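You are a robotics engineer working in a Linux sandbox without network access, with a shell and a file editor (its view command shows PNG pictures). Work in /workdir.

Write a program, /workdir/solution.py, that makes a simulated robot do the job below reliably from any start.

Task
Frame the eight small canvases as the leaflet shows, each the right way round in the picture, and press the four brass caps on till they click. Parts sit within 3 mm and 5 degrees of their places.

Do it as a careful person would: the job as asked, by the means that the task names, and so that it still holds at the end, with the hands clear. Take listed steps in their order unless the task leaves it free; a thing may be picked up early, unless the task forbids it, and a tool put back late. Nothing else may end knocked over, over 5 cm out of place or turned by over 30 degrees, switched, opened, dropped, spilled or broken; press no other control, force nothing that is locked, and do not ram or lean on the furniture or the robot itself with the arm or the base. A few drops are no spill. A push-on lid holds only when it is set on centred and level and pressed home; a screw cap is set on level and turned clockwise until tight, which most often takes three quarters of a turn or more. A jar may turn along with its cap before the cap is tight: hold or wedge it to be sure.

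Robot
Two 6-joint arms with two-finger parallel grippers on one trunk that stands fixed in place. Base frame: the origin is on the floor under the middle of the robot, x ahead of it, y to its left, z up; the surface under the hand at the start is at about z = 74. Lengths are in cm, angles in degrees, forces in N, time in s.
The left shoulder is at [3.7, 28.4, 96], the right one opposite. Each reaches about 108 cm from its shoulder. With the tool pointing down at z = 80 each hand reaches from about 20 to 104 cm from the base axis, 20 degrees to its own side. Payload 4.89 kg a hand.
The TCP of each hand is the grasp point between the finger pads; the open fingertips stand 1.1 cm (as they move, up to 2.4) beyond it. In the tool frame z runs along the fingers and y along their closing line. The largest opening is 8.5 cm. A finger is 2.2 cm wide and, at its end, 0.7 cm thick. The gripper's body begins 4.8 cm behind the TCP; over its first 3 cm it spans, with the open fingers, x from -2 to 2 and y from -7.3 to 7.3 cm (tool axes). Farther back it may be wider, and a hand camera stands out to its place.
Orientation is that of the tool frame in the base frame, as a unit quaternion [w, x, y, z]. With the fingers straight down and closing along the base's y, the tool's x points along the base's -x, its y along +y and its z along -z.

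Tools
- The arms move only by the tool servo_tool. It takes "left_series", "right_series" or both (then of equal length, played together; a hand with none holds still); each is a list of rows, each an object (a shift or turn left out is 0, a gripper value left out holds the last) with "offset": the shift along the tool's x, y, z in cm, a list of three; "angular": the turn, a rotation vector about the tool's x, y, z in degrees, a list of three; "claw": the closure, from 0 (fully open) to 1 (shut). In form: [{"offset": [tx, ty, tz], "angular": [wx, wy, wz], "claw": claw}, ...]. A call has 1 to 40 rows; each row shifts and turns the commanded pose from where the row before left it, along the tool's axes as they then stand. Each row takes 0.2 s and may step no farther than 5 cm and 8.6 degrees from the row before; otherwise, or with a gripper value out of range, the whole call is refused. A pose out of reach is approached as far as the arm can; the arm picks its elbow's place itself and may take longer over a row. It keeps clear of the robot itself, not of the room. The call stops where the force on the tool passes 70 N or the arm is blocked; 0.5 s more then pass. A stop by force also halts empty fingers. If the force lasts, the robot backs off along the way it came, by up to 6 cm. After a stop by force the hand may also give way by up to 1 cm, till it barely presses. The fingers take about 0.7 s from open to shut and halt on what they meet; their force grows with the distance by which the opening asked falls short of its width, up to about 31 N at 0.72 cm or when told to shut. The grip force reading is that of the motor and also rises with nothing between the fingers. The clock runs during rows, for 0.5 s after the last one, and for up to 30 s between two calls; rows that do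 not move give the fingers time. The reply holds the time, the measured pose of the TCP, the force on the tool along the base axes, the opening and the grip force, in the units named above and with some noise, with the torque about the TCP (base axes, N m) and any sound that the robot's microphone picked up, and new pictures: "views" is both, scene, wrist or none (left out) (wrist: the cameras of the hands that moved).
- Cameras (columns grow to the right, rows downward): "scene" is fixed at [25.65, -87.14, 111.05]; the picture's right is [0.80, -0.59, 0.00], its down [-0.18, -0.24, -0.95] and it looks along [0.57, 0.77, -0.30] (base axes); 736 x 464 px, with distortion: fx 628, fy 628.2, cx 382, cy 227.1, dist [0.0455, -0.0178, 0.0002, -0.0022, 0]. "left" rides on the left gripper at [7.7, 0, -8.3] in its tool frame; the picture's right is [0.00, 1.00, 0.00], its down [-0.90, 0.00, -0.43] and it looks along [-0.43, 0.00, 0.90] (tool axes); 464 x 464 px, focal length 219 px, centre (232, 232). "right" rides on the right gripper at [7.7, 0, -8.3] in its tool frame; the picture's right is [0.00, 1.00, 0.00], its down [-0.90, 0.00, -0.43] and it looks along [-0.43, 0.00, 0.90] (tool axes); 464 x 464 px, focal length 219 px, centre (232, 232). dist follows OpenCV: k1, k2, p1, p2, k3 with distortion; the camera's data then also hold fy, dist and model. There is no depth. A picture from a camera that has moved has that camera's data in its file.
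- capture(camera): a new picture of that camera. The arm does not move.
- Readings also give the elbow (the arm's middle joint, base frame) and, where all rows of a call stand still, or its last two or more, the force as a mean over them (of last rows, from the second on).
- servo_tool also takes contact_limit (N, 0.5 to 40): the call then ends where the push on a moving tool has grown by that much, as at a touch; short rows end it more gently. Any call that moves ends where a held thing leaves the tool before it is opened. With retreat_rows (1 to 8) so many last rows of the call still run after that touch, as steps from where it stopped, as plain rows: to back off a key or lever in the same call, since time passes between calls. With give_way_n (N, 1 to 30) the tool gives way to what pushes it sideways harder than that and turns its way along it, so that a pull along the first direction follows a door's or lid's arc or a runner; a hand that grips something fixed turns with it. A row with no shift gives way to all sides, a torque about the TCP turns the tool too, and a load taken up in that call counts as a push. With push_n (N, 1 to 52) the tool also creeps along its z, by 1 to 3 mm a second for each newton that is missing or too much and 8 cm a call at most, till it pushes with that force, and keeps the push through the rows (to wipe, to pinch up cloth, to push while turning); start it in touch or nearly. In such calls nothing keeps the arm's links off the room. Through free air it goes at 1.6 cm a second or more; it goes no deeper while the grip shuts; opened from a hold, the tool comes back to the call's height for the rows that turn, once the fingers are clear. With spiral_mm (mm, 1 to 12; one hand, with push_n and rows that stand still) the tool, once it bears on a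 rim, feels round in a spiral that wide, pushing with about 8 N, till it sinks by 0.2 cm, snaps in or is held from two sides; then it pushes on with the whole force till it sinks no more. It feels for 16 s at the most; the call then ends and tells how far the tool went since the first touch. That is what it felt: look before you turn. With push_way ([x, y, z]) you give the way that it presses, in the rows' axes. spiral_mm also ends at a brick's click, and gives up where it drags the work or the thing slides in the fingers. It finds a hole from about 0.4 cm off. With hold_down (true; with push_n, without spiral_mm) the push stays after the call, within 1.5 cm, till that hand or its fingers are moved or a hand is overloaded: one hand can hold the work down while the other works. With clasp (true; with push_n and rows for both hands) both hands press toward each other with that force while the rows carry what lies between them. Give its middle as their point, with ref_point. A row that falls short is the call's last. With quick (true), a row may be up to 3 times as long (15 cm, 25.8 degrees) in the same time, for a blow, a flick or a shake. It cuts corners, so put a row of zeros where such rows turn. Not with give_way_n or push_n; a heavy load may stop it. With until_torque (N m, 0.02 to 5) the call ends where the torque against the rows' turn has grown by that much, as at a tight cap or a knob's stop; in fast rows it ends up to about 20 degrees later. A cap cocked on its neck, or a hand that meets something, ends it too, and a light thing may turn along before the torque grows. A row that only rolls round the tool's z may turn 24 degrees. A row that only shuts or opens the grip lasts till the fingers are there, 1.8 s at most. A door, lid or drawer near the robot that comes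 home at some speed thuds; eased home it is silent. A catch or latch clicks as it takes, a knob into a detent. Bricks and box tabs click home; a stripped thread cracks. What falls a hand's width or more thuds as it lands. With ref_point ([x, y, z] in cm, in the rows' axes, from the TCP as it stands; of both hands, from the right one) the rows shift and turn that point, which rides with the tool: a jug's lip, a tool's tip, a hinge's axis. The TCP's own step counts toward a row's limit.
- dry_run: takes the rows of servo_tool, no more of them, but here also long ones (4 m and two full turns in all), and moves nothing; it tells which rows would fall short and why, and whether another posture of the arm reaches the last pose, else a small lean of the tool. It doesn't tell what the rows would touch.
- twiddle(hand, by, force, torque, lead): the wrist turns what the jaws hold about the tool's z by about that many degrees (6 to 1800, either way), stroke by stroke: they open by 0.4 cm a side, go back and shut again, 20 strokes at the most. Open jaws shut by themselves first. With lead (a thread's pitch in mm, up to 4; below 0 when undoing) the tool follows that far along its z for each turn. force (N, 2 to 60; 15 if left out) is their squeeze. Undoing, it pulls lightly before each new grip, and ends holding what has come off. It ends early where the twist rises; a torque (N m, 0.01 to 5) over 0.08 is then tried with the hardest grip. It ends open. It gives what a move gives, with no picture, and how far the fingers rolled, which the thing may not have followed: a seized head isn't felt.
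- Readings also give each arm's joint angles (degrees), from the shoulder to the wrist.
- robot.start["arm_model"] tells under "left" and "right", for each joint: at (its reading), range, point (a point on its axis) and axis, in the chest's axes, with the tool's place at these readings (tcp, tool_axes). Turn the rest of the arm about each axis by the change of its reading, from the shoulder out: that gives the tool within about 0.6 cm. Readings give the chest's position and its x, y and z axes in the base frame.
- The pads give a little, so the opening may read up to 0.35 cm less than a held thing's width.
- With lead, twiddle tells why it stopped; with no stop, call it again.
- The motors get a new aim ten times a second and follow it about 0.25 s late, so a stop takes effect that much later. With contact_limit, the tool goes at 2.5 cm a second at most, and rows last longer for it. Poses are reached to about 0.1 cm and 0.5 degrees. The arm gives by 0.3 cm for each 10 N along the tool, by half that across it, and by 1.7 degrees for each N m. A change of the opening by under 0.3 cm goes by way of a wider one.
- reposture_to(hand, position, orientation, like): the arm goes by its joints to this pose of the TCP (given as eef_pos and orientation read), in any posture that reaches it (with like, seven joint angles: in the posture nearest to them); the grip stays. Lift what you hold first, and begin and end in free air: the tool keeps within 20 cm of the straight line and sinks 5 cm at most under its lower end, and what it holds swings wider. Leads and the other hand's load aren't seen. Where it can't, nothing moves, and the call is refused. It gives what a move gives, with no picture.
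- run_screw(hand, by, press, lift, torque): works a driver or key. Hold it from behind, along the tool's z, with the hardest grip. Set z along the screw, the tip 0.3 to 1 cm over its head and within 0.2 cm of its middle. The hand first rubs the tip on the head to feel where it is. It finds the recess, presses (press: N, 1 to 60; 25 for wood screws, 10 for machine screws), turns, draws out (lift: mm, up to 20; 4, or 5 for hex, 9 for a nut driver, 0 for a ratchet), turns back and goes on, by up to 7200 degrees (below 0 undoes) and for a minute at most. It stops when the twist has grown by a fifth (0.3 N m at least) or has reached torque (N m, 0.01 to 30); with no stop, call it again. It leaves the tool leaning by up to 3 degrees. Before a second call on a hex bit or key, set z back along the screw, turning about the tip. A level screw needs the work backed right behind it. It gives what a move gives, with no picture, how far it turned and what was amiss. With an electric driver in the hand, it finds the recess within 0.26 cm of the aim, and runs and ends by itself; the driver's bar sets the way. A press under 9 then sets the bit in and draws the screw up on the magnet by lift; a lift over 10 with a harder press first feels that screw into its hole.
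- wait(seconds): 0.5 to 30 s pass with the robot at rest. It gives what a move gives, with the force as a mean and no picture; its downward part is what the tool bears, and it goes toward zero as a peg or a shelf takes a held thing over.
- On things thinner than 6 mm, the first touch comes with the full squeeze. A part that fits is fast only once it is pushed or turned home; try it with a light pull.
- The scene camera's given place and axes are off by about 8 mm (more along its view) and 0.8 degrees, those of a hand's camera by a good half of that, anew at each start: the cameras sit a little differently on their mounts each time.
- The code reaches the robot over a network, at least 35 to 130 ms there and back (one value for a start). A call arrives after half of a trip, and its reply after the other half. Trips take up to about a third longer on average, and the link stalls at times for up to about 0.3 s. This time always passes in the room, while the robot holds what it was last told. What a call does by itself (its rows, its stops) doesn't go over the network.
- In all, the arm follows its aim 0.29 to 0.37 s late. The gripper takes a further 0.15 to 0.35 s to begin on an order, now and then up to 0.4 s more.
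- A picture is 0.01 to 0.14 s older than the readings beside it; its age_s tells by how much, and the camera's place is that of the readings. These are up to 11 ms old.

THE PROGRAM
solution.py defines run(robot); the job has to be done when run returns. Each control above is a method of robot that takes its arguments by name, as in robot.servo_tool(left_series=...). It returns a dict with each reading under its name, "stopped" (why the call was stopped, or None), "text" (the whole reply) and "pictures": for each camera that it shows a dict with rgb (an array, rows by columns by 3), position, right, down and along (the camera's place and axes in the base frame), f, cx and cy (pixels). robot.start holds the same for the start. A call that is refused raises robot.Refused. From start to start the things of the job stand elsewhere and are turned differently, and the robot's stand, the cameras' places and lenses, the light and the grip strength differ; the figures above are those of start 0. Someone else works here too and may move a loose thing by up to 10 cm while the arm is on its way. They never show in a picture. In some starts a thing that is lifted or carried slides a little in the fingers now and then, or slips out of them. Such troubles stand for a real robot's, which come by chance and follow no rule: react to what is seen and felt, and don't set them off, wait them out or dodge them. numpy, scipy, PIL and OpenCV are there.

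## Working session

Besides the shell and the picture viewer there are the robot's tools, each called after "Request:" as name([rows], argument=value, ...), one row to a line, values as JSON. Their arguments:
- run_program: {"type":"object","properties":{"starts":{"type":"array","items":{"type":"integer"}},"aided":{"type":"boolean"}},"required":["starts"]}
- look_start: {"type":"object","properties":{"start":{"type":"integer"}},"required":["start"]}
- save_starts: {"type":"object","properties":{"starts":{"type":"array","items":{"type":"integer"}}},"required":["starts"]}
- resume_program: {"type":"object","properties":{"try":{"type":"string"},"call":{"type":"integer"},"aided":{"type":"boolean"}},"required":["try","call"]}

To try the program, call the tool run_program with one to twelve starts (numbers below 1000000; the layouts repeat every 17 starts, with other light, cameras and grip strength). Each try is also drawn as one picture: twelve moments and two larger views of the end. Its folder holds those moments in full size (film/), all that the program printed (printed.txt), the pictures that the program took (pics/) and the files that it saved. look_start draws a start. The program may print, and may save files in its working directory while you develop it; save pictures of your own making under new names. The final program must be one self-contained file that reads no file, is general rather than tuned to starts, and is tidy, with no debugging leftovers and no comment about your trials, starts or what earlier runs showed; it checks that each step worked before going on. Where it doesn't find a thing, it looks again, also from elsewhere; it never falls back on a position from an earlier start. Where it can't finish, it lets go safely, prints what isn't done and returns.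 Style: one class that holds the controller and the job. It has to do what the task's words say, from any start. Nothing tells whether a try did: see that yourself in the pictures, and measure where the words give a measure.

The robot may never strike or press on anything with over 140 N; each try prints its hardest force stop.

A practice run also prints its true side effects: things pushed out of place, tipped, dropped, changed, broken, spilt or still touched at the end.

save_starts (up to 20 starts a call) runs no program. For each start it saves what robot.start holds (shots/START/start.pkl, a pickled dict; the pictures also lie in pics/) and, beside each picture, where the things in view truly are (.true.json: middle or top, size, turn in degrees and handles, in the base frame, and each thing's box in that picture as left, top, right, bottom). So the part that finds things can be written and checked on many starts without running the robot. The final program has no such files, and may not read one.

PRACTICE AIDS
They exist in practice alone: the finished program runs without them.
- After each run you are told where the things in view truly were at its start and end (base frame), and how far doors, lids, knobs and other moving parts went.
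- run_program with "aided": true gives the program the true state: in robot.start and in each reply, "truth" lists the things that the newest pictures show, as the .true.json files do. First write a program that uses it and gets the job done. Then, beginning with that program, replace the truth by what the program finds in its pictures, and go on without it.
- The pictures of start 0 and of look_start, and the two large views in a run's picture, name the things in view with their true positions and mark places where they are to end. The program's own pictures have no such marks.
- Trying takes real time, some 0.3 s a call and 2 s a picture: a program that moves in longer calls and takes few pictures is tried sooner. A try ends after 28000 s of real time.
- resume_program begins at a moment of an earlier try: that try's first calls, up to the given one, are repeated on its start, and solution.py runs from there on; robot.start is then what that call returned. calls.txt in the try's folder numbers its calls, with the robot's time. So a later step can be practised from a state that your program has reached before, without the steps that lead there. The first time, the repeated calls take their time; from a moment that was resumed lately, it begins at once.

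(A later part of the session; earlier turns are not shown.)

```bash
cd /workdir/dev; cat d_ctl.py
```

```text
class Framer:
    """Drives both arms and does the job. A step that fails raises RuntimeError and is tried anew."""

    def __init__(self, robot):
        self.robot = robot
        self.reading = robot.start
        self.arms = {hand: arm_measures(robot.start, hand) for hand in SIDES}
        self.aim = {hand: self.tool(hand) for hand in SIDES}
        self.mount = {hand: np.eye(4) for hand in SIDES}
        self.white = {}
        self.working = None
        self.held = None
        self.clicked = False
        self.table = np.array([(0, 0, -99.0)])
        self.standing = np.zeros((0, 3))
        self.board = new_board()
        self.parts = ([new_canvas(colour) for colour in LAYING]
                      + [new_rail(name) for name in RAILS for _ in range(2)]
                      + [new_cap() for _ in PINS])

    # ------------------------------------------------------------ moving

    def tool(self, hand):
        w, x, y, z = self.reading[f'{hand}_orientation']
        return framed(self.reading[f'{hand}_eef_pos'], Rotation.from_quat([x, y, z, w]).as_matrix())

    def gap(self, hand):
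        return self.reading[f'{hand}_finger_gap']

    def servo(self, hand, poses, gap=None, still=0, **options):
        """Runs the tool through the poses and tells why it was stopped, if it was."""
        steps = [step_between(a, b) for a, b in zip([self.aim[hand]] + poses, poses)]
        rows = [{'offset': step[:3].tolist(), 'angular': step[3:].tolist()} for step in steps]
        rows += [{} for _ in range(still)]
        if gap is not None:
            rows[0]['claw'] = float(np.clip(1 - gap / OPEN, 0, 1))
        short = False
        for first in range(0, len(rows), 40):
            wanted = {key: value for key, value in options.items()
                      if key != 'views' or first + 40 >= len(rows)}
            self.reading = self.robot.servo_tool(**{f'{hand}_series': rows[first:first + 40]}, **wanted)
            self.clicked |= any(sound in self.reading['text'] for sound in ('snap', 'click'))
            if poses and not self.reading['stopped']:
                error = abs(step_between(poses[:first + 40][-1], self.tool(hand)))
                short = error[:3].max() > 3 or error[3:].max() > 6
            if short or self.reading['stopped']:
                break
        self.follow(hand, poses[-1] if poses else self.aim[hand], np.abs(steps + [np.zeros(6)]).sum(0))
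        if self.held:
            self.held.part.pose = self.tool(hand) @ self.held.seat
            if self.gap(hand) < self.held.width - 0.45 or 'left the tool' in (self.reading['stopped'] or ''):
                self.held.part.pose = levelled(self.held.part.pose, TABLE)
                self.held = None
                raise RuntimeError('it slipped out of the fingers')
        if short:
            raise RuntimeError('the arm fell short')
        return self.reading['stopped']

    def follow(self, hand, goal, travelled):
        """Keeps track of the commanded pose, from which the next rows count.

        Short moves end with a fresh small error, so their readings correct the belief in part.
        """
        error = step_between(goal, self.tool(hand))
        if self.reading['stopped']:
            self.aim[hand] = self.tool(hand)
        elif np.linalg.norm(self.reading[f'{hand}_wrist_force']) > 3:
            self.aim[hand] = goal
        elif abs(error[:3]).max() > 0.6 or abs(error[3:]).max() > 1.5:
            self.aim[hand] = self.tool(hand)
        else:
            shares = [0.0 if amount < least else 0.35 if amount < 4 else 1.0
                      for amount, least in ((travelled[:3].sum(), 0.1), (travelled[3:].sum(), 0.5))]
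            self.aim[hand] = goal @ stepped(error * np.repeat(shares, 3))

    def go(self, hand, goal, pace=4.5, **options):
        return self.servo(hand, path(self.arms[hand], self.aim[hand], goal, pace), **options)

    def grip(self, hand, gap):
        self.servo(hand, [], gap, still=1)

    def travel(self, hand, goal, gap=None, look=False):
        """Goes to a pose through free air, nearer to the robot where the straight way won't do."""
        self.use(hand)
        arm, start = self.arms[hand], self.aim[hand]
        cloud = self.cloud(self.held and self.held.part)
        routes = []
        for pull in (0, 4, 8, 14, 22, 32, 44):
            inner = [drawn_in(arm, pose, pull) for pose in (start, goal)]
            stops = [start, *(inner if pull else []), goal]
            poses = [pose for a, b in zip(stops, stops[1:]) for pose in path(arm, a, b)]
            trouble = sum(max(0.3 - posture(arm, pose)[0], 0)
                          + max(1.0 - self.room_for(pose, self.gap(hand), self.gap(hand), cloud), 0)
                          for pose in poses[:-1])
            routes.append((trouble + pull / 100, poses))
            if not trouble:
                break
        poses = min(routes, key=lambda route: route[0])[1]
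        return self.arrive(hand, poses, gap, look)

    def arrive(self, hand, poses, gap=None, look=False):
        """Runs through poses that should be free; with look, returns the picture from the last."""
        options = {'still': 2, 'views': 'wrist'} if look else {}
        if self.servo(hand, poses, gap, **options):
            raise RuntimeError('the arm was stopped on its way')
        return self.view(hand, self.reading['pictures'][hand]) if look else None

    def move(self, hand, goal, gap=None, look=False, pace=3.0):
        return self.arrive(hand, path(self.arms[hand], self.aim[hand], goal, pace), gap, look)

    def use(self, hand):
        """Makes way for this hand by parking the other."""
        if self.working not in (None, hand):
            self.park(self.working)
        self.working = hand

    def rise(self, hand):
        """Draws a low hand back along its fingers, clear of all that lies on the table."""
        arm, lack = self.arms[hand], TABLE + 12 - self.aim[hand][2, 3]
        if lack > 0:
            tool = backed(self.aim[hand], (lack + 1) / -self.aim[hand][2, 2])
            self.move(hand, drawn_in(arm, tool, 1.5 * max(1 - posture(arm, tool)[0], 0)))

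    def park(self, hand):
        self.working = hand
        self.rise(hand)
        self.travel(hand, pointing(56, 52 * SIDES[hand], TABLE + 26), None if self.held else OPEN)
        self.working = None

    # ------------------------------------------------------------ free space

    def others(self, *things):
        """The board and the loose parts besides these things, as far as their poses are known."""
        return [other for other in [self.board] + self.parts
                if other.pose is not None and other.place is None and not any(other is thing for thing in things)]

    def cloud(self, *without):
        """Points on all that stands on the table. The leaflets get a wide berth."""
        berth = corners((-2, -2.5, -2), (2, 2.5, 2))
        return np.concatenate([carried(other.pose, other.skin) for other in self.others(*without)]
                              + [(self.standing[:, None] + berth).reshape(-1, 3)])

    def room_for(self, tool, least, most, cloud):
        """The least distance between the gripper at a pose and the cloud."""
        near = cloud[(abs(cloud - backed(tool, 5)[:3, 3]) < (15, 15, 9.5)).all(1)]
        points = carried(inverse(tool), near)
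        points[:, 1] = abs(points[:, 1])
        return distance_to_boxes(points, *gripper_boxes(least, most))

    def table_margin(self, points):
        return margins(self.table, points).min()

    def footing(self, thing, pose, cloud):
        """A thing's distance, lying at a pose, from the cloud and from the table's edge."""
        low, high = thing.size * (-0.5, -0.5, -99), thing.size * (0.5, 0.5, 99)
        return (distance_to_boxes(carried(inverse(pose), cloud), low[None], high[None]),
                self.table_margin(carried(pose, slab(thing.size))))

    # ------------------------------------------------------------ seeing

    def view(self, hand, picture):
        """A picture, scaled to a white table, with the pose of the camera that took it."""
        rgb = np.float32(picture['rgb'])
        if hand not in self.white:
            colours = rgb[:250].reshape(-1, 3)
            level = colours.min(1)
            self.white[hand] = np.median(colours[level > 0.75 * np.percentile(level, 95)], 0)
        axes = np.array([picture['right'], picture['down'], picture['along']]).T
        axes = Rotation.from_matrix(axes).as_matrix()
        tool = framed(self.tool(hand)[:3, 3], axes @ np.linalg.inv(CAMERA_AXES))
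        view = SimpleNamespace(
            hand=hand, image=rgb / self.white[hand], gap=self.gap(hand), tool=tool, table=self.table,
            given=framed(carried(tool, CAMERA), axes), focal=picture['f'],
            centre=np.array([picture['cx'], picture['cy']]) - 0.5)
        view.pose = view.given @ self.mount[hand]
        view.clear = clear_of_hand(view)
        return view

    def look_from(self, hand, tool):
        return self.travel(hand, tool, None if self.held else OPEN, True)

    def survey(self, hand, x, lean):
        """A row of pictures over one hand's half of the table, from the outside in."""
        return [self.look_from(hand, camera_at(x, SIDES[hand] * y, TABLE + 34, 0, lean))
                for y in (56, 43, 30, 17, 5)]

    def calibrate(self, hand, views):
        """Finds how the camera really sits on the hand, from pictures of the board from all round."""
        x, y = self.board.pose[:2, 3]
        side, around = SIDES[hand], []
        for yaw, lean, height in ((0, 0, 26), (-65, 10, 21), (-25, -18, 19), (55, -5, 17),
                                  (110, -25, 21), (145, -25, 16)):
            for back in range(2, 20, 3):
                tool = flat(x - back, y + side * back / 2) @ camera_at(0, 0, TABLE + height, side * yaw, lean)
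                if posture(self.arms[hand], tool)[0] > 1:
                    around.append(self.look_from(hand, tool))
                    break
        start, mount = self.board.pose, np.eye(4)
        slack = np.r_[LYING, 1, 1, 1, 1.5, 1.5, 1.5]
        for reach in (14, 12, 10, 8, 6, 4, 3, 2, 2, 2):
            terms = [edge_terms(view, self.board, [], reach) for view in around]
            drift = np.r_[step_between(start, self.board.pose), step_between(np.eye(4), mount)]
            step, _ = robust_step(*(np.concatenate(values) for values in zip(*terms)), reach, drift, slack)
            self.board.pose, mount = self.board.pose @ stepped(step[:6]), mount @ stepped(step[6:])
            for view in around + views:
                view.pose = view.given @ mount
        self.mount[hand] = mount
        return fit_model(self.board, self.board.pose, around, [], STEADY, [2]).support > 0.85

    def check(self, thing, start, views, slack=LYING):
        """The fit of a thing near a starting pose, or None if the pictures don't show it there.

        A canvas that has been seen from close by is known by its brushwork.
        """
        def distance(view):
            return np.linalg.norm(view.pose[:3, 3] - start[:3, 3])

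        views = sorted(views, key=distance)[:4]
        if thing.face is not None:
            fit = fit_model(thing, start, views, [], slack, (12, 10, 6, 3, 2), brush_terms)
            return fit if fit.seen > 20 and fit.support > 0.4 else None
        reach = np.clip(0.8 * views[0].focal / distance(views[0]), 3, 14)
        fit = fit_model(thing, start, views, self.others(thing), slack, np.geomspace(reach, 2, 5).round())
        if fit.seen < 12 or fit.spread[:2].max() > 0.12 or fit.support < 0.6:
            return None
        if thing.kind != 'canvas':
            return fit
        best = max(views, key=lambda view: face_seen(view, fit.pose)[1].mean().round(1))
        right, reversed_ = (resemblance(thing, fit.pose @ flat(yaw=turn), best) for turn in (0, 180))
        return fit if right > max(0.45, reversed_ + 0.15) else None

    def vacant(self, thing, pose):
        """Whether a thing's top would be over the table at this pose, and not part of another thing."""
        top = carried(pose, [thing.size * (0, 0, 1)])
        return self.table_margin(top) > -3 and all(
            distance_to_boxes(carried(inverse(other.pose), top), other.low, other.high) > 0.3
            for other in self.others(thing))

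    def guesses(self, thing, views, window, levels):
        """The vacant poses, best first, at which the pictures look most like the thing."""
        scored = [entry for level in levels for entry in sightings(thing, views, window, TABLE + level)]
        poses = [pose for _, pose in sorted(scored, key=lambda entry: -entry[0]) if self.vacant(thing, pose)]
        if thing is self.board and thing.pose is not None:
            poses = [pose @ flat(yaw=0 if pose[:3, 0] @ thing.pose[:3, 0] > 0 else 180) for pose in poses]
        return poses[:12]

    def find(self, thing, views, starts, fallen=False):
        """Fits a thing from several starting poses; sets its pose to the best fit, if there is one.

        A thing that may have fallen is also tried tilted, off the table top and on its other sides.
        """
        best, best_roll = None, thing.roll
        for start in starts:
            for roll, x, y, yaw in (trial for trial in TRIALS[thing.kind] if fallen or not trial[0]):
                turn_over(thing, roll)
                fit = self.check(thing, start @ flat(x, y, 0, yaw), views, FALLEN[thing.kind] if fallen else LYING)
                if fit and fallen and abs(carried(fit.pose, slab(thing.size * (1, 1, 0)))[:, 2] - TABLE).max() < 0.6:
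                    fit = self.check(thing, levelled(fit.pose, TABLE), views)
                if fit and self.vacant(thing, fit.pose) and (not best or fit.support > best.support):
                    best, best_roll = fit, roll
            if best and best.support > 0.85:
                break
        turn_over(thing, best_roll)
        if best:
            thing.pose = best.pose
        return bool(best)

    def look_round(self, thing, guess, levels):
        """Looks for a thing from three sides, at and around a pose."""
        x, y = guess[:2, 3]
        hand = self.working
        if not self.held and (not hand or y * SIDES[hand] < -15):
            hand = 'left' if y > 0 else 'right'
        height = 27 if thing.kind in ('board', 'rail') else 21
        views = [self.overlook(hand, x + ahead, y + side, height) for ahead, side in ((0, -10), (6, 0), (0, 10))]
        if thing is not self.board:
            self.track_board(views[1])
        starts = self.guesses(thing, views, ((x - 16, x + 16), (y - 16, y + 16)), levels)
        return self.find(thing, views, starts + [guess], fallen=True)

    def search(self, thing):
        """Looks for a thing round where it last was, then wherever on the table something is like it."""
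        levels = LEVELS[:1] if thing is self.board else LEVELS
        if self.working:
            self.rise(self.working)
        if thing.pose is not None and self.look_round(thing, thing.pose, levels):
            return
        visited = []
        for x, lean in SURVEYS:
            views = [view for hand in ([self.working] if self.held else SIDES) for view in self.survey(hand, x, lean)]
            for guess in self.guesses(thing, views, ROOM, levels)[:6]:
                if all(np.linalg.norm((guess - other)[:2, 3]) > 6 for other in visited):
                    visited.append(guess)
                    if self.look_round(thing, guess, levels):
                        return
        raise RuntimeError('it is nowhere to be seen')

    def overlook(self, hand, x, y, height):
        """A picture of a spot from as nearly above it as the arm can."""
        for back in range(5, 60, 3):
            way = unit(np.array([x, y]) - self.arms[hand].base[:2])
            lean = np.clip(np.degrees(np.arctan2(back, height)) - 15, 0, 30)
            tool = camera_at(*((x, y) - back * way), TABLE + height, np.degrees(np.arctan2(*way[::-1])), lean)
            if posture(self.arms[hand], tool)[0] > 1 and self.room_for(tool, OPEN, OPEN, self.cloud()) > 3:
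                break
        return self.look_from(hand, tool)

    def track_board(self, view):
        """Brings the board's pose up to date; False if it isn't where it was."""
        others = [other for other in self.others(self.board)
                  if np.linalg.norm(other.pose[:2, 3] - view.tool[:2, 3]) < 32]
        fit = fit_model(self.board, self.board.pose, [view], others, 2 * STEADY, (5, 4, 3, 2, 2))
        if fit.seen < 10:
            return True
        if fit.support < 0.7:
            fit = fit_model(self.board, self.board.pose, [view], others, 8 * STEADY, (14, 10, 6, 4, 2, 2))
            if fit.support < 0.5 or fit.spread[:2].max() > 0.04:
                return False
        self.board.pose = fit.pose
        return True

    def take_stock(self):
        """Surveys the table, calibrates both cameras and finds all the parts."""
        for hand in SIDES:
            self.park(hand)
        for x, lean in SURVEYS:
            rows = {hand: self.survey(hand, x, lean) for hand in SIDES}
            views = rows['left'] + rows['right']
            self.board.pose = next(iter(self.guesses(self.board, views, ROOM, LEVELS[:1])), None)
            if self.board.pose is not None and all(self.calibrate(hand, rows[hand]) for hand in ('right', 'left')):
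                break
        else:
            raise RuntimeError('the board was not found')
        self.board.pose = self.board.pose @ flat(yaw=0 if self.board.pose[0, 1] > 0 else 180)
        self.table = table_outline(views)
        points = standing_points(views)
        self.standing = points[(abs(carried(inverse(self.board.pose), points)) > (17, 13, 99)).any(1)]
        for view in views:
            view.table = self.table
        for part in self.parts:
            self.find(part, views, self.guesses(part, views, ROOM, LEVELS[:1]))
```

```bash
cd /workdir/dev; sed -n 1,270p e_job.py
```

```text
    # ------------------------------------------------------------ planning

    def places(self, part):
        """The free places for a part, as poses on the board."""
        level = BOARD[2]
        if part.kind == 'canvas':
            free = [flat(*SLOTS[COLOURS.index(part.name)], level)]
        elif part.name == 'long rail':
            free = [flat(0, side * PINS[0][1], level) for side in (1, -1)]
        elif part.name == 'short rail':
            free = [flat(side * PINS[0][0], 0, level, 90) for side in (1, -1)]
        else:
            free = [flat(x, y, level + RAILS['long rail'][2]) for x, y in PINS]
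        taken = [other.place for other in self.parts if other.name == part.name and other.place is not None]
        return [place for place in free if all(np.linalg.norm((place - t)[:2, 3]) > 1 for t in taken)]

    def holds(self, part, pose, cloud=None, placing=False):
        """For each hand and style, the cheapest grip that works on the part at a pose."""
        best = {}
        for hand, grip in product(SIDES, grips(part)):
            tool = pose @ grip.tool
            cost = grip.cost / 2 + strain(self.arms[hand], tool)
            key = (hand, grip.style)
            if cost >= best.get(key, (np.inf,))[0] or (placing and grip.banked):
                continue
            if cloud is not None:
                opening = grip.width + 0.5 if placing else grip.opening
                room = self.room_for(tool, grip.width, opening, cloud)
                cost += np.inf if room < 0.1 else 0.0 if placing else 3 * max(0.9 - room, 0)
            if cost < best.get(key, (np.inf,))[0]:
                best[key] = (cost, grip)
        return best

    def plan(self, part):
        """Chooses hand and grip, and a place on the board or else a spot for a new grip."""
        cloud = self.cloud(part)
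        picks = self.holds(part, part.pose, cloud)
        if not picks:
            raise RuntimeError('no grip reaches it')
        if part.roll:
            return self.plan_righting(part, picks, cloud)
        settings = [(self.holds(part, self.board.pose @ place, cloud, True), place)
                    for place in self.places(part)]
        settings = [(options, place) for options, place in settings if options]
        if not settings:
            raise RuntimeError('its place is out of reach')
        direct = [(picks[key][0] + options[key][0], key, place)
                  for options, place in settings for key in options if key in picks]
        cost, key, place = min(direct, key=lambda entry: entry[0], default=(np.inf, None, None))
        first = min(picks, key=lambda way: picks[way][0])
        options = min((options for options, _ in settings), key=lambda o: min(c for c, _ in o.values()))
        if cost > picks[first][0] + min(c for c, _ in options.values()) + 4.5:
            spot = self.stopover(part, first, options, cloud)
            if spot is not None:
                return SimpleNamespace(hand=first[0], grip=picks[first][1], place=None, spot=spot)
        if key is None:
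            raise RuntimeError('no way to bring it to its place')
        return SimpleNamespace(hand=key[0], grip=picks[key][1], place=place, spot=None)

    def plan_righting(self, part, picks, cloud):
        """Chooses hand and grip, and a spot for tipping the part or else for a new grip.

        The hand is to tilt across the arm's plane, which keeps the wrist off the table.
        """
        way = min(picks, key=lambda way: (way[1] != 'tipping', picks[way][0]))
        arm, grip = self.arms[way[0]], picks[way][1]

        def effort(spot):
            tool = spot @ tipping(part) @ grip.tool
            room = self.room_for(tool, grip.width, grip.opening, cloud)
            return (strain(arm, spot @ grip.tool) + strain(arm, tool) + (np.inf if room < 1 else max(4 - room, 0))
                    + 10 * abs(tool[:2, 2] @ unit(spot[:2, 3] - arm.base[:2])))

        if grip.style == 'tipping':
            spot = self.free_spot(part, cloud, effort)
        else:
            spot = self.stopover(part, way, {(hand, 'tipping'): (0.0, None) for hand in SIDES}, cloud)
        if spot is None:
            raise RuntimeError('there is no room to set it upright')
        return SimpleNamespace(hand=way[0], grip=grip, place=None, spot=spot)

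    def stopover(self, part, way, onward, cloud):
        """A free spot where a part held one way can be laid down and taken up another way."""
        hand, style = way
        seats = grips(part)
        arriving = [grip for grip in seats if grip.style == style]
        leaving = sorted(((cost + grip.cost / 2, side, grip) for (side, kept), (cost, _) in onward.items()
                          for grip in seats if grip.style == kept), key=lambda entry: entry[0])[:12]

        def effort(spot):
            return (min(strain(self.arms[hand], spot @ grip.tool) for grip in arriving)
                    + min(rest + strain(self.arms[side], spot @ grip.tool) for rest, side, grip in leaving))

        return self.free_spot(part, cloud, effort)

    def free_spot(self, part, cloud, effort):
        """The best pose for a part on the open table: near by, roomy and of little effort."""
        ground = np.unique(np.round(cloud * (1, 1, 0)), axis=0)
        yaws = [0] if part.kind == 'cap' and not part.roll else range(0, 360, 30)
        best, lowest = None, np.inf
        for x, y, yaw in product(range(66, 92, 3), range(-54, 58, 3), yaws):
            spot = flat(x, y, TABLE, yaw)
            cost = np.linalg.norm((spot - part.pose)[:2, 3]) / 40
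            if cost >= lowest:
                continue
            room, margin = self.footing(part, spot, ground[(abs(ground[:, :2] - (x, y)) < 20).all(1)])
            cost += max(4.5 - room, 0) + max(5 - margin, 0) / 2
            if min(room, margin) >= 2 and cost < lowest:
                cost += effort(spot)
                if cost < lowest:
                    best, lowest = spot, cost
        return best

    def board_station(self):
        """Where the board can slide to, so that the arms reach it best and it crowds no loose part."""
        riding = [part for part in self.others(self.board) if part.pose[2, 3] > TABLE + 0.3]
        ground = np.unique(np.round(self.cloud(self.board, *riding) * (2, 2, 0)) / 2, axis=0)
        start = self.board.pose
        least = min(1.0, self.footing(self.board, start, ground)[0] - 0.2)
        jobs = [(place[:3, 3], int(part.pose[1, 3] < 0), part.kind == 'rail', 1 / len(self.places(part)))
                for part in self.others(self.board) for place in self.places(part)]
        if not jobs:
            return start
        points, hands, rails, shares = (np.array(values) for values in zip(*jobs))
        shoulders = np.array([self.arms[hand].base for hand in SIDES])
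        stations = []
        for dx, dy, turn in product(range(-16, 4), range(-20, 21, 2), range(-24, 25, 4)):
            pose = flat(dx, dy) @ start @ flat(yaw=turn)
            room, margin = self.footing(self.board, pose, ground)
            if (margin > 2 and room > least) or not (dx or dy or turn):
                spans = np.linalg.norm((carried(pose, points)[:, None] - shoulders)[..., :2], axis=2)
                cost = (shares * (1 + 3 * rails)) @ np.maximum(spans[range(len(hands)), hands] - 89, 0) ** 2 / 30
                cost += rails @ np.maximum(spans.min(1) - 90.5, 0) ** 2 / 4
                cost += max(5 - margin, 0) ** 2 / 4 + 12 * max(2.7 - room, 0) ** 2
                cost += np.hypot(dx, dy) / 10 + abs(turn) / 20 + bool(dx or dy or turn)
                stations.append((cost, dx, dy, turn))
        for _, dx, dy, turn in sorted(stations):
            poses = (flat(s * dx, s * dy) @ start @ flat(yaw=s * turn) for s in np.linspace(1, 0.1, 10))
            if all(self.footing(self.board, pose, ground)[0] > least for pose in poses):
                return flat(dx, dy) @ start @ flat(yaw=turn)
        return start

    def handle(self, station):
        """The best hand, tool pose on the board and width for sliding the board to a station.

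        It is held by a bare block, or by the canvas on one.
        """
        choices = []
        for canvas, hand, yaw, lean in product(self.parts[:len(SLOTS)], SIDES, (90, 270), (0, -12, 12)):
            if canvas.place is None:
                place, width, height = self.places(canvas)[0], BLOCK[0], 0.12
            else:
                place, width, height = canvas.place, CANVAS[0], 1.05
            seat = place @ backed(pointing(0, 0, height + abs(lean) / 50, yaw, lean), fingertip(width))
            cost = sum(strain(self.arms[hand], pose @ seat) for pose in (self.board.pose, station))
            cost += abs(place[0, 3]) / 3 + abs(lean) / 12 + (hand != self.working) / 2
            choices.append((cost, hand, seat, width))
        return min(choices, key=lambda choice: choice[0])[1:]

    # ------------------------------------------------------------ handling

    def draw_board_near(self):
        """Slides the board to where it is easy to work on."""
        for _ in range(3):
            station = self.board_station()
            if np.allclose(station, self.board.pose):
                return
            hand, seat, width = self.handle(station)
            opening = width + (1.2 if width == BLOCK[0] else 0.6)
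            if not (self.track_board(self.travel(hand, backed(self.board.pose @ seat, 9), opening, True))
                    and self.track_board(self.move(hand, backed(self.board.pose @ seat, 2), look=True))):
                self.search(self.board)
                continue
            gripped = not self.go(hand, self.board.pose @ seat, 0.4, contact_limit=5)
            if gripped:
                self.grip(hand, 0)
                gripped = abs(self.gap(hand) - width) < 0.4
            if gripped:
                self.go(hand, station @ seat, 0.6, contact_limit=15)
                self.board.pose = levelled(self.tool(hand) @ inverse(seat), TABLE)
            self.grip(hand, opening)
            if not self.track_board(self.move(hand, backed(self.aim[hand], 11), look=True)):
                self.search(self.board)

    def spot_again(self, part, view):
        """Finds a loose part in a new picture; True if it is still about where it was."""
        before = part.pose
        fit = self.check(part, before, [view])
        if not fit:
            self.search(part)
            return False
        round_ = part.kind == 'cap' and part.roll != 90
        part.pose = fit.pose @ flat(yaw=round_ * (yaw_of(before) - yaw_of(fit.pose)))
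        return np.linalg.norm((fit.pose - before)[:2, 3]) < 0.8

    def pick(self, part):
        """Takes up a part, looking at it twice on the way down, and returns the plan for it."""
        for _ in range(4):
            plan = self.plan(part)
            hand, grip = plan.hand, plan.grip
            if not self.spot_again(part, self.travel(hand, backed(part.pose @ grip.tool, 9), grip.opening, True)):
                continue
            view = self.move(hand, backed(part.pose @ grip.tool, part.size[2] + 0.6), look=True)
            if self.spot_again(part, view):
                break
        else:
            raise RuntimeError('it keeps moving')
        if part.kind == 'canvas':
            part.face = face_seen(view, part.pose)
        tool = part.pose @ grip.tool
        self.move(hand, backed(tool, part.size[2]))
        if self.go(hand, tool, 0.4, contact_limit=5) and (self.tool(hand) - tool)[2, 3] > 0.45:
            raise RuntimeError('the fingers met something')
        self.grip(hand, 0)
        if abs(self.gap(hand) - grip.width) > 0.35:
            raise RuntimeError('the fingers did not close on it')
        error = step_between(tool, self.tool(hand)) * (1, 0, 1, 0, 1, 0)
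        seat = inverse(grip.tool @ stepped(error))
        self.held = SimpleNamespace(part=part, hand=hand, seat=seat, width=grip.width, style=grip.style,
                                    origin=part.pose, gauged=False)
        return plan

    def carry(self, goal):
        """Lifts the held part clear of the pins and brings it over a pose; returns that pose.

        An upright rail or cap is turned whichever way suits the arm.
        """
        held, arm = self.held, self.arms[self.held.hand]
        cloud = self.cloud(held.part)
        turns = [0] if held.part.roll else {'canvas': [0], 'rail': [0, 180], 'cap': range(0, 360, 5)}[held.part.kind]

        def cost(pose):
            tool = pose @ inverse(held.seat)
            spare, _, spin = posture(arm, tool)
            return (min(strain(arm, tool), 50 - spare) + abs(spin - posture(arm, self.aim[held.hand])[2]) / 400
                    + 30 * max(0.2 - self.room_for(tool, held.width, held.width + 0.5, cloud), 0))

        goal = min((goal @ flat(yaw=turn) for turn in turns), key=cost)
        height = TABLE + PIN_TOP + (1.5 if held.part.kind == 'cap' else 0.8)
        self.move(held.hand, raised(self.aim[held.hand], max(height - held.part.pose[2, 3], 0)), pace=1.5)
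        self.travel(held.hand, raised(goal, height - goal[2, 3]) @ inverse(held.seat))
        return goal

    def gauge(self, view):
        """Measures how the held part sits in the fingers, between whose pads it may have slid.

        Once a rail has been measured, what is likely to change is its tilt about the pads.
        """
        held = self.held
        part, start = held.part, view.tool @ held.seat
        if part.kind == 'canvas':
            across = abs(held.seat[1, :3]) > 0.5
            sliding = np.r_[~across, across]
            fit = fit_model(part, start, [view], [], np.where(sliding, (0.6, 0.6, 0.6, 6, 6, 6), 0.2),
                            (12, 6, 3, 2), brush_terms)
            fit.pose = start @ stepped(step_between(start, fit.pose) * sliding)
        else:
            slack = GRIPPED[part.kind]
            if part.kind == 'rail' and held.gauged:
                x, _, z = np.radians(carried(inverse(held.seat), (0, 0, 1.8)))
                slack = np.vstack([np.diag(slack * (1, 1, 0.1, 1, 1, 1)), 4 * np.array([-z, 0, x, 0, 1, 0])])
            firm = fit_model(part, start, [view], self.others(part), slack, (12, 8, 4, 3, 2, 2))
            slid = fit_model(part, start, [view], self.others(part), SLID[part.kind], (20, 14, 10, 6, 4, 2, 2))
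            fit = slid if slid.support > firm.support + 0.15 else firm
        if fit.support > 0.6:
            held.seat, held.gauged = inverse(view.tool) @ fit.pose, True
            part.pose = fit.pose

    def let_go(self):
```

```bash
cd /workdir/dev; sed -n 271,530p e_job.py; cat dbg.py off.py
```

```text
        """Opens the fingers, backs off and returns a picture from there."""
        held, self.held = self.held, None
        self.grip(held.hand, min(held.width + 0.4, OPEN))
        self.move(held.hand, backed(self.aim[held.hand], 2.5), pace=1.2)
        return self.move(held.hand, backed(self.aim[held.hand], 8), look=True)

    def lay_down(self, spot):
        held = self.held
        spot = self.carry(spot)
        self.gauge(self.move(held.hand, raised(spot, 1.5) @ inverse(held.seat), look=True))
        self.move(held.hand, raised(spot, 1.0) @ inverse(held.seat))
        self.go(held.hand, raised(spot, -0.6) @ inverse(held.seat), 0.15, contact_limit=2.5)
        self.let_go()
        held.part.pose = spot

    def tip_over(self, spot):
        """Sets the held part down on its edge, lets it settle on its next side and looks for it."""
        hand, part = self.held.hand, self.held.part
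        tool = self.carry(spot) @ tipping(part) @ inverse(self.held.seat)
        self.move(hand, raised(tool, 3))
        self.move(hand, raised(tool, 1))
        self.go(hand, raised(tool, -0.6), 0.15, contact_limit=2.5)
        self.let_go()
        part.pose = spot
        self.search(part)

    def line_up(self, goal):
        """Brings the held part to a pose close by, and again with a small swing if it lands askew."""
        held = self.held
        tool = goal @ inverse(held.seat)
        self.move(held.hand, tool)
        for _ in range(6):
            if np.radians(abs(step_between(goal, held.part.pose)[5])) * held.part.size[0] < 0.06:
                return
            self.arrive(held.hand, [raised(tool, 0.12) @ flat(yaw=0.7), tool])

    def take_aim(self, place, height):
        """Measures the held part and the board in one picture; False if the board has moved.

        A rail or cap is held a little outside the frame for it, where it hides no edge.
        """
        held = self.held
        tool = raised(self.board.pose @ place, height) @ inverse(held.seat)
        outward = self.board.pose[:3, :2] @ unit(place[:2, 3])
        tools = [flat(*(out * outward)) @ tool for out in (3.5, 2.5) if held.part.kind != 'canvas']
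        view = self.move(held.hand, next((pose for pose in tools if posture(self.arms[held.hand], pose)[0] > 0.3),
                                         tool), look=True)
        self.gauge(view)
        return self.track_board(view)

    def fit(self, place):
        """Brings the held part over its place, lines it up by sight and lowers it home by feel."""
        held = self.held
        hand, part = held.hand, held.part
        place = inverse(self.board.pose) @ self.carry(self.board.pose @ place)
        entry = BLOCK[2] if part.kind == 'canvas' else PIN_TOP - place[2, 3] - part.low[0, 2]
        hover = entry + 0.8 + part.low[0, 2]
        seat = {'canvas': self.seat_canvas, 'rail': self.seat_rail, 'cap': self.seat_cap}[part.kind]
        for attempt in range(5):
            if not self.take_aim(place, hover):
                self.search(self.board)
                place = inverse(self.board.pose) @ self.carry(self.board.pose @ place)
                self.take_aim(place, hover)
            radius, angle = 0.08 * np.sqrt(max(attempt - 1, 0)), 2.4 * attempt
            goal = flat(radius * np.cos(angle), radius * np.sin(angle)) @ self.board.pose @ place
            self.move(hand, raised(goal, hover) @ inverse(held.seat))
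            self.line_up(raised(goal, entry + 0.4))
            if seat(goal @ inverse(held.seat), entry):
                return place
            self.move(hand, raised(self.aim[hand], goal[2, 3] + hover - part.pose[2, 3]), pace=0.5)
        raise RuntimeError('it would not go home')

    def set_down(self, tool):
        """Lowers the hand till it touches; True if that is at the given pose."""
        hand = self.held.hand
        self.go(hand, raised(tool, -0.5), 0.2, contact_limit=5)
        return self.tool(hand)[2, 3] - tool[2, 3] < 0.45

    def seat_canvas(self, tool, entry):
        return not self.go(self.held.hand, raised(tool, entry - 0.5), 0.09, contact_limit=4) and self.set_down(tool)

    def step_past(self, tool, level):
        """Steps a rail down past a level. If it comes to rest there, tells the twist on the hand."""
        hand = self.held.hand
        for depth in np.linspace(-0.1, 0.5, 5):
            self.move(hand, raised(tool, level - depth))
            twist = self.reading[f'{hand}_torque'] @ tool[:3, 1]
            if abs(twist) > 0.19 or self.reading[f'{hand}_wrist_force'][2] > 3.5:
                return twist
        return None

    def seat_rail(self, tool, entry):
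        """Lowers a rail over its pins, keeping it to the outside, where the laps have most room.

        A short rail that still rests on a shoulder is lifted and moved away from that end.
        """
        hand, part = self.held.hand, self.held.part
        outward = unit((part.pose - self.board.pose)[:3, 3] * (1, 1, 0))
        if self.step_past(tool, entry) is not None:
            return False
        if part.name == 'long rail':
            return self.set_down(tool) and not self.go(hand, flat(*(0.15 * outward)) @ self.aim[hand])
        shoulder, shift = part.low[0, 2], 0.1 * outward
        for _ in range(4):
            self.arrive(hand, [raised(tool, shoulder + 0.3), raised(flat(*shift) @ tool, shoulder + 0.3)])
            tool = flat(*shift) @ tool
            twist = self.step_past(tool, shoulder)
            if twist is None:
                return self.set_down(tool)
            shift = 0.1 * np.cross(tool[:3, 1], (0, 0, 1)) * np.clip(twist / 0.19, -1, 1) + 0.05 * outward
        return False

    def seat_cap(self, tool, entry):
        """Sets a cap over its pin, feeling round if it lands on the tip, and presses it down."""
        hand = self.held.hand

        def threaded():
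            return (self.tool(hand) - tool)[2, 3] < entry - 0.3

        self.go(hand, raised(tool, entry - 0.55), 0.08, contact_limit=4)
        if not threaded():
            self.servo(hand, [], still=2, push_n=9, spiral_mm=4, push_way=(-tool[2, :3]).tolist())
        if not threaded():
            return False
        if not self.clicked:
            self.go(hand, raised(self.tool(hand), -2.5), 0.08, contact_limit=20)
        return True

    def press_cap(self, cap, place):
        """Presses a cap that sits on its pin home from above, with the shut fingertips."""
        options = self.holds(cap, self.board.pose @ place, self.cloud(cap), True)
        if not options:
            raise RuntimeError('its place is out of reach')
        (hand, _), (_, grip) = min(options.items(), key=lambda option: option[1][0])
        axes = (self.board.pose @ place @ grip.tool)[:3, :3]
        tip = (-np.clip(axes[2, 0] / 0.2, -0.9, 0.9), 0, fingertip(0))
        for force in (22, 35):
            tool = framed(carried(self.board.pose @ place, (0, 0, CAP[2])) - axes @ tip, axes)
            self.travel(hand, backed(raised(tool, 2), 7), 0)
            self.move(hand, raised(tool, 2))
            self.go(hand, raised(tool, -2), 0.15, contact_limit=force)
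            self.move(hand, raised(tool, 2))
            self.track_board(self.move(hand, backed(raised(tool, 2), 7), OPEN, True))
            if self.clicked:
                return
        raise RuntimeError('it did not click')

    def verify(self, part, place, view):
        """Where on the board a part that was let go is seen, if that is its place."""
        for again in (False, True):
            if again:
                view = self.overlook(view.hand, *part.pose[:2, 3], 20)
            self.track_board(view)
            if part.kind == 'cap' and self.clicked:
                return place
            fit = fit_model(part, self.board.pose @ place, [view], self.others(part), SEATED, (6, 4, 2, 2),
                            brush_terms if part.kind == 'canvas' else edge_terms)
            error = step_between(self.board.pose @ place, fit.pose)
            if fit.support > 0.5 and abs(error[:2]).max() < 0.5 and abs(error[5]) < 4:
                return place @ stepped(np.clip(error, -PLAY, PLAY))
        raise RuntimeError('it is not in its place')

    def place_under(self, part):
        """The free place in which a part lies already, or None."""
        points = slab(part.size * (0, 0, 0) if part.kind == 'cap' else part.size)
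        for place, turn in product(self.places(part), (0, 180) if part.kind == 'rail' else (0,)):
            apart = carried(part.pose, points) - carried(self.board.pose @ place @ flat(yaw=turn), points)
            if (abs(apart) < (0.5, 0.5, 0.8 if part.kind == 'cap' else 0.5)).all():
                return place
        return None

    def bring(self, part):
        """Takes one part to its place, or to a spot from which it can go there."""
        if part.pose is None or part.troubles:
            self.search(part)
        place = None if part.roll else self.place_under(part)
        if place is None:
            self.clear_the_way(part)
            plan = self.pick(part)
            if plan.spot is not None:
                (self.tip_over if plan.grip.style == 'tipping' else self.lay_down)(plan.spot)
                return
            place = self.fit(plan.place)
            place = self.verify(part, place, self.let_go())
        if part.kind == 'cap' and not self.clicked:
            self.press_cap(part, place)
        part.place, self.clicked = place, False
        self.board = new_board(self.board.pose, [other for other in self.parts if other.place is not None])

    def clear_the_way(self, part):
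        """Moves the board if it is hard to reach or crowds the part, and then a neighbour that does."""
        def open_grips(*without):
            return [grip for _, grip in self.holds(part, part.pose, self.cloud(part, *without)).values()]

        costs = [cost for place in self.places(part)
                 for cost, _ in self.holds(part, self.board.pose @ place, placing=True).values()]
        if (min(costs, default=np.inf) > 1.5 and not part.roll) or all(grip.banked for grip in open_grips()):
            self.draw_board_near()
        if not open_grips():
            neighbours = sorted(self.others(part, self.board),
                                key=lambda other: self.footing(part, part.pose, carried(other.pose, other.skin)))
            if neighbours and open_grips(*neighbours[:2]):
                self.pick(next((other for other in neighbours[:2] if open_grips(other)), neighbours[0]))
                self.put_aside()

    def put_aside(self):
        held = self.held
        way = (held.hand, held.style)
        spot = self.stopover(held.part, way, {way: (0.0, None)}, self.cloud(held.part))
        self.lay_down(held.origin if spot is None else spot)

    def free_hand(self):
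        """Lays down what the hand holds and draws it back from the table."""
        hand = self.working
        if self.held:
            self.put_aside()
        if hand and self.aim[hand][2, 3] < TABLE + 11:
            self.grip(hand, max(self.gap(hand), 1) + 0.8)
            self.rise(hand)

    def attempt(self, name, step, *arguments):
        """Runs a step and tells if it went through; if not, says why and frees the hand."""
        for failures, action in enumerate((lambda: step(*arguments), self.free_hand, self.free_hand)):
            try:
                action()
                return not failures
            except (RuntimeError, self.robot.Refused) as trouble:
                print(f'{name}: {trouble}')
        return False

    def assemble(self):
        """Fits the parts in the leaflet's order. Of like parts, one that gave trouble waits."""
        for _ in range(4 * len(self.parts)):
            waiting = [part for part in self.parts if part.place is None]
            if not waiting:
                return
            part = min((part for part in waiting if part.name == waiting[0].name), key=lambda part: part.troubles)
            if part.troubles > 4:
                return
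            part.troubles += not self.attempt(part.name, self.bring, part)

    def work(self):
        if any(self.attempt('survey', self.take_stock) for _ in range(2)):
            self.attempt('board', self.draw_board_near)
            self.assemble()
        self.attempt('parking', self.park, self.working or 'left')
        missing = [part.name for part in self.parts if part.place is None]
        print('Not fitted: ' + ', '.join(missing) if missing else 'The picture is framed and all four caps clicked.')


def run(robot):
    Framer(robot).work()
"""dev wrapper: logs what the Framer does"""
import os; os.environ['OMP_NUM_THREADS']='1'; os.environ['OPENBLAS_NUM_THREADS']='1'
import sys,pickle,time,traceback,copy
import src
from src import *
def P(T):
    if T is None: return 'None'
    return '(%.2f %.2f %.2f y%.2f t%.1f)'%(*T[:3,3],yaw_of(T),tilt_of(T))
def V(v): return '['+' '.join(('%.2f'%x).replace('-0.00','0').replace('0.00','0').replace('0.','.') if abs(x)<10 else '%.1f'%x for x in v)+']'
class Dbg(Framer):
    def __init__(s,robot):
        s.f=open('log.txt','w',buffering=1); s.n=0; s.nv=0; s.views=[]; s.depth=0; s.t0=time.time()
        super().__init__(robot)
        me=s
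        def w(thing,start,*a,**k):
            r=fit_model(thing,start,*a,**k)
            if me.loud and not(r.support>.85 and abs(step_between(start,r.pose)[:3]).max()<.08 and abs(step_between(start,r.pose)[3:]).max()<.3): me.log('    fit','brush' if len(a)>4 and a[4] is brush_terms else '',thing.name,'v%d'%a[0][0].id,'r%d'%thing.roll,'sup %.2f'%r.support,'n',r.seen,'d',V(step_between(start,r.pose)))
            return r
        src.fit_model=w
        s.loud=False
    def log(s,*a): print('%4.0f #%d'%(s.reading['t'],s.n),*a,file=s.f)
    def truth(s,part):
        T=[t for t in s.reading.get('truth') or [] if t['name'].split()[0]==part.name.split()[0] or (part.name=='cap' and 'cap' in t['name']) or (part.name=='board' and 'board' in t['name'])]
        if not T or part.pose is None: return ''
        t=min(T,key=lambda t:np.hypot(*(np.array(t['centre'][:2])-part.pose[:2,3]))); return 'TRUE %s z%.1f y%s t%s'%(t['centre'][:2],t['foot_top_z'][0],t['yaw'],t['tilt'])
    def servo(s,hand,poses,gap=None,still=0,**k):
        s.n+=(len(poses)+still+39)//40
        try: return super().servo(hand,poses,gap,still,**k)
        except RuntimeError as e:
            s.log('  servo raised',e,s.reading['stopped'],'gap',s.gap(hand)); raise
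        finally:
            L=s.reading
            extra=[l[:330] for l in L['text'].split('\n') if l and not l.startswith(('t:','left_','right_','chest','left joints','right joints','truth'))]
            err=step_between(poses[-1],s.tool(hand)) if poses else np.zeros(6)
            if ('contact_limit' in k and s.held) or 'push_n' in k or extra or abs(err[:3]).max()>.5 or gap==0 or abs(err[3:]).max()>1:
                s.log('  servo',*['%s%s'%(a[0],b) for a,b in k.items() if a not in('views','push_way')],'left %.2f'%(s.tool(hand)[2,3]-poses[-1][2,3]) if poses else '','err',V(err),'F',V(L.get(hand+'_mean force',L[hand+'_wrist_force'])),'T',V(L[hand+'_torque']),'gap',s.gap(hand),*['TOUCH' if 'as much as' in e else e.replace('the commanded pose is now the measured one','').replace('tool went since the first touch','went').replace('it sank and bears again, or is held from two sides','sank') for e in extra])
    def view(s,hand,pic):
        v=super().view(hand,pic); v.id=s.nv; s.nv+=1
        d={k:x for k,x in vars(v).items() if k not in('image','clear')}; d.update(rgb=np.array(pic['rgb']),white=s.white[hand],call=s.n,truth=s.reading.get('truth'),things=[(t.name,t.pose,t.place) for t in [s.board]+s.parts],rolls=[t.roll for t in [s.board]+s.parts],held=s.held and (s.parts.index(s.held.part) if False else [i for i,p in enumerate(s.parts) if p is s.held.part][0],s.held.seat,getattr(s.held.part,'face',None)))
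        os.makedirs('views',exist_ok=True); pickle.dump(d,open('views/%03d.pkl'%v.id,'wb'))
        return v
    def state(s): return {k:v for k,v in vars(s).items() if k in('mount','white','working','held','table','standing','board','parts','aim','arms')}
    def calibrate(s,h,v):
        r=super().calibrate(h,v); s.log('calib',h,r,V(step_between(np.eye(4),s.mount[h])),P(s.board.pose),s.truth(s.board)); return r
    def take_stock(s):
        super().take_stock(); s.log('stock; standing',len(s.standing),'missing',[p.name for p in s.parts if p.pose is None]); s.loud=True
        pickle.dump(s.state(),open('stock.pkl','wb'))
    def board_station(s):
        r=super().board_station(); s.log('station',P(s.board.pose),'->',P(r)); return r
    def plan(s,part):
        t=time.time(); r=super().plan(part); s.log('plan',part.name,P(part.pose),r.hand,r.grip.style,'place',P(r.place),'spot',P(r.spot),'%.1fs'%(time.time()-t)); return r
    def search(s,t,*a):
        s.log('SEARCH',t.name,P(t.pose),s.truth(t)); r=super().search(t,*a); s.log('found',t.name,'roll',t.roll,P(t.pose),s.truth(t)); return r
    def find(s,thing,views,starts,fallen=False):
        s.rank={}; loud,s.loud=s.loud,False
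        r=super().find(thing,views,starts,fallen); s.loud=loud
        if fallen: s.log('  rank',thing.name,'v%d'%views[0].id,r,*['%s:%.2f'%kv for kv in sorted(s.rank.items(),key=lambda kv:-kv[1])[:4]])
        return r
    def check(s,thing,start,views,slack=LYING):
        r=super().check(thing,start,views,slack)
        if r and hasattr(s,'rank') and (slack is LYING or r.pose[2,3]>TABLE+.6):
            k='r%d%s%s'%(thing.roll,'/%d'%(round(yaw_of(r.pose)/45)*45%360) if thing.roll==90 else '','^' if r.pose[2,3]>TABLE+.3 else ''); s.rank[k]=max(s.rank.get(k,0),r.support)
        return r
    def let_go(s,*a,**k):
        p=s.held.part; s.log('let go',P(inverse(s.board.pose)@p.pose)); r=super().let_go(*a,**k); s.log('released',p.name,P(p.pose),s.truth(p),'board',P(s.board.pose)); return r
    def attempt(s,name,step,*a):
        s.log('=====',name); pickle.dump(s.state(),open('state_%d.pkl'%s.n,'wb'))
        def st(*a):
            try: step(*a)
            except Exception as e: s.log('TROUBLE',repr(e)); raise
        return super().attempt(name,st,*a)
    def seat_rail(s,tool,entry):
        s.steps=[]; r=super().seat_rail(tool,entry); s.log('  rail',r,' '.join(s.steps)); s.steps=None; return r
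    def move(s,hand,goal,*a,**k):
        r=super().move(hand,goal,*a,**k)
        if getattr(s,'steps',None) is not None: s.steps.append('%.2f:%.2f/%.1f'%(s.held.part.pose[2,3]-TABLE-BOARD[2],s.reading[hand+'_torque']@goal[:3,1],s.reading[hand+'_wrist_force'][2]))
        return r
    def gauge(s,v):
        b=s.held.seat; super().gauge(v); d=step_between(b,s.held.seat)
        if abs(d[:3]).max()>.1 or abs(d[3:]).max()>.7: s.log('  GAUGE',V(d),P(s.held.part.pose),s.truth(s.held.part))
def run(robot):
    d=Dbg(robot)
    try:
        import exp; getattr(exp,'go',lambda d:d.work())(d)
    except Exception: d.log(traceback.format_exc()); print(traceback.format_exc()[-200:])
    d.log('END real %.0fs cpu %.0fs'%(time.time()-d.t0,time.process_time()))
import os; os.environ['OMP_NUM_THREADS']='1'; os.environ['OPENBLAS_NUM_THREADS']='1'
import sys,pickle,time; sys.path.insert(0,'/workdir')
from src import *
from sheet import sheet
np.set_printoptions(precision=3,suppress=True,linewidth=170)
NOM=np.array([[0,1,0],[-.9023,0,-.4311],[-.4311,0,.9023]]).T
STARTS=[0,1,3,4,5,7,8,9,10,11,14,15]
def white_of(ims):
    px=np.concatenate([i[:250:4,::4].reshape(-1,3) for i in ims]).astype(float)
    b=px.min(1); m=b>0.75*np.percentile(b,95)
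    return np.median(px[m],0)
def mkview(s,white,mount=np.eye(4),mode='tcp'):
    C=np.array([s['right'],s['down'],s['along']]).T; u,_,vt=np.linalg.svd(C); C=u@vt
    p=np.array(s['position'])
    if mode=='tcp': p=s['tcp']+C@NOM.T@np.array([7.7,0,-8.3])
    if mode=='tool': C=s['R']@NOM; p=s['tcp']+s['R']@np.array([7.7,0,-8.3])
    v=SimpleNamespace(hand=s['cam'],image=(s['rgb']/white).astype(np.float32),given=framed(p,C),focal=s['f'],centre=np.array([s['cx'],s['cy']])-.5,gap=s['gap'],tool=framed(s['tcp'],s['R']),truth=s['truth'],rgb=s['rgb'],table=np.array([(0,0,-99.)]))
    v.pose=v.given@mount; v.clear=clear_of_hand(v); return v
def load(st,mode='tcp'):
    S=pickle.load(open(f'/workdir/runs/008_start{st}/shots.pkl','rb')); V={}
    for h in SIDES:
        s=[x for x in S if x['cam']==h][:14]; w=white_of([x['rgb'] for x in s[:4]])
        V[h]=[mkview(x,w,mode=mode) for x in s]
    T={}
    for x in S:
        for t in x['truth'] or []: T[(t['name'],tuple(t['centre']))]=t
    return V,list(T.values())
def tpose(t): return flat(t['centre'][0],t['centre'][1],t['foot_top_z'][0],t['yaw'])
def draw(v,things,sc=1,mask=True):
    im=np.clip(v.image*215,0,255).astype(np.uint8)[...,::-1].copy()
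    if mask: im[v.clear<.5,:2]//=2
    im=cv2.resize(im,None,fx=sc,fy=sc,interpolation=cv2.INTER_CUBIC)
    for t in things:
        P,px,n,st=outline(v,t,[o for o in things if o is not t])
        if not len(P): continue
        o,s=edge_offsets(v,px,n,st,2)
        for p,oo,ss in zip(px,o,s):
            x,y=np.round((p+.5)*sc-.5).astype(int); cv2.circle(im,(x,y),0 if sc<2 else 1,(0,255,0) if abs(oo)<1 and ss>.05 else (255,0,255),-1)
    return im

def calload(st):
    V,T=load(st); M,B=pickle.load(open('/workdir/dev/cal.pkl','rb'))[st]
    for h in SIDES:
        for v in V[h]: v.pose=v.given@M[h]
    b=new_board(); b.pose=B
    return V,T,b
def thing_of(t):
    n=t['name']
    o=new_canvas(n.split()[0]) if 'canvas' in n else new_rail(n.split()[0]+' rail') if 'rail' in n else new_cap() if 'cap' in n else new_board()
    o.pose=tpose(t)
    if 'rail' in n and t['size'][0]<5: o.pose=o.pose@flat(yaw=90)
    return o
def table_of(run):
    return pickle.load(open('/workdir/runs/%s/stock.pkl'%run.replace('s','_start'),'rb'))['table']
def rview(run,i):
    import glob
    d=pickle.load(open(glob.glob('/workdir/runs/%s/views/%03d.pkl'%(run.replace('s','_start') if 's' in run else run+'*',i))[0],'rb')); v=SimpleNamespace(**d)
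    v.image=np.float32(v.rgb/v.white); v.clear=clear_of_hand(v); v.table=getattr(v,'table',None) if hasattr(v,'table') else table_of(run); v.objs=[]; v.hp=None
    for k,(n,p,pl) in enumerate(v.things):
        o=new_board() if n=='board' else new_cap() if n=='cap' else new_rail(n) if 'rail' in n else new_canvas(n)
        o.pose=p; o.place=pl
        if getattr(v,'rolls',None) and v.rolls[k]: turn_over(o,v.rolls[k])
        if v.held and v.held[0]==k-1:
            v.hp=o; o.pose=v.tool@v.held[1]
            if v.held[2] is not None: o.face=v.held[2]
        if p is not None: v.objs.append(o)
    v.all=v.objs; v.objs=[new_board(v.all[0].pose,[o for o in v.all if o.place is not None])]+[o for o in v.all[1:] if o.place is None] if v.all else []
    return v
def u8(im): return np.clip(im[...,::-1]*215,0,255).astype(np.uint8)
```

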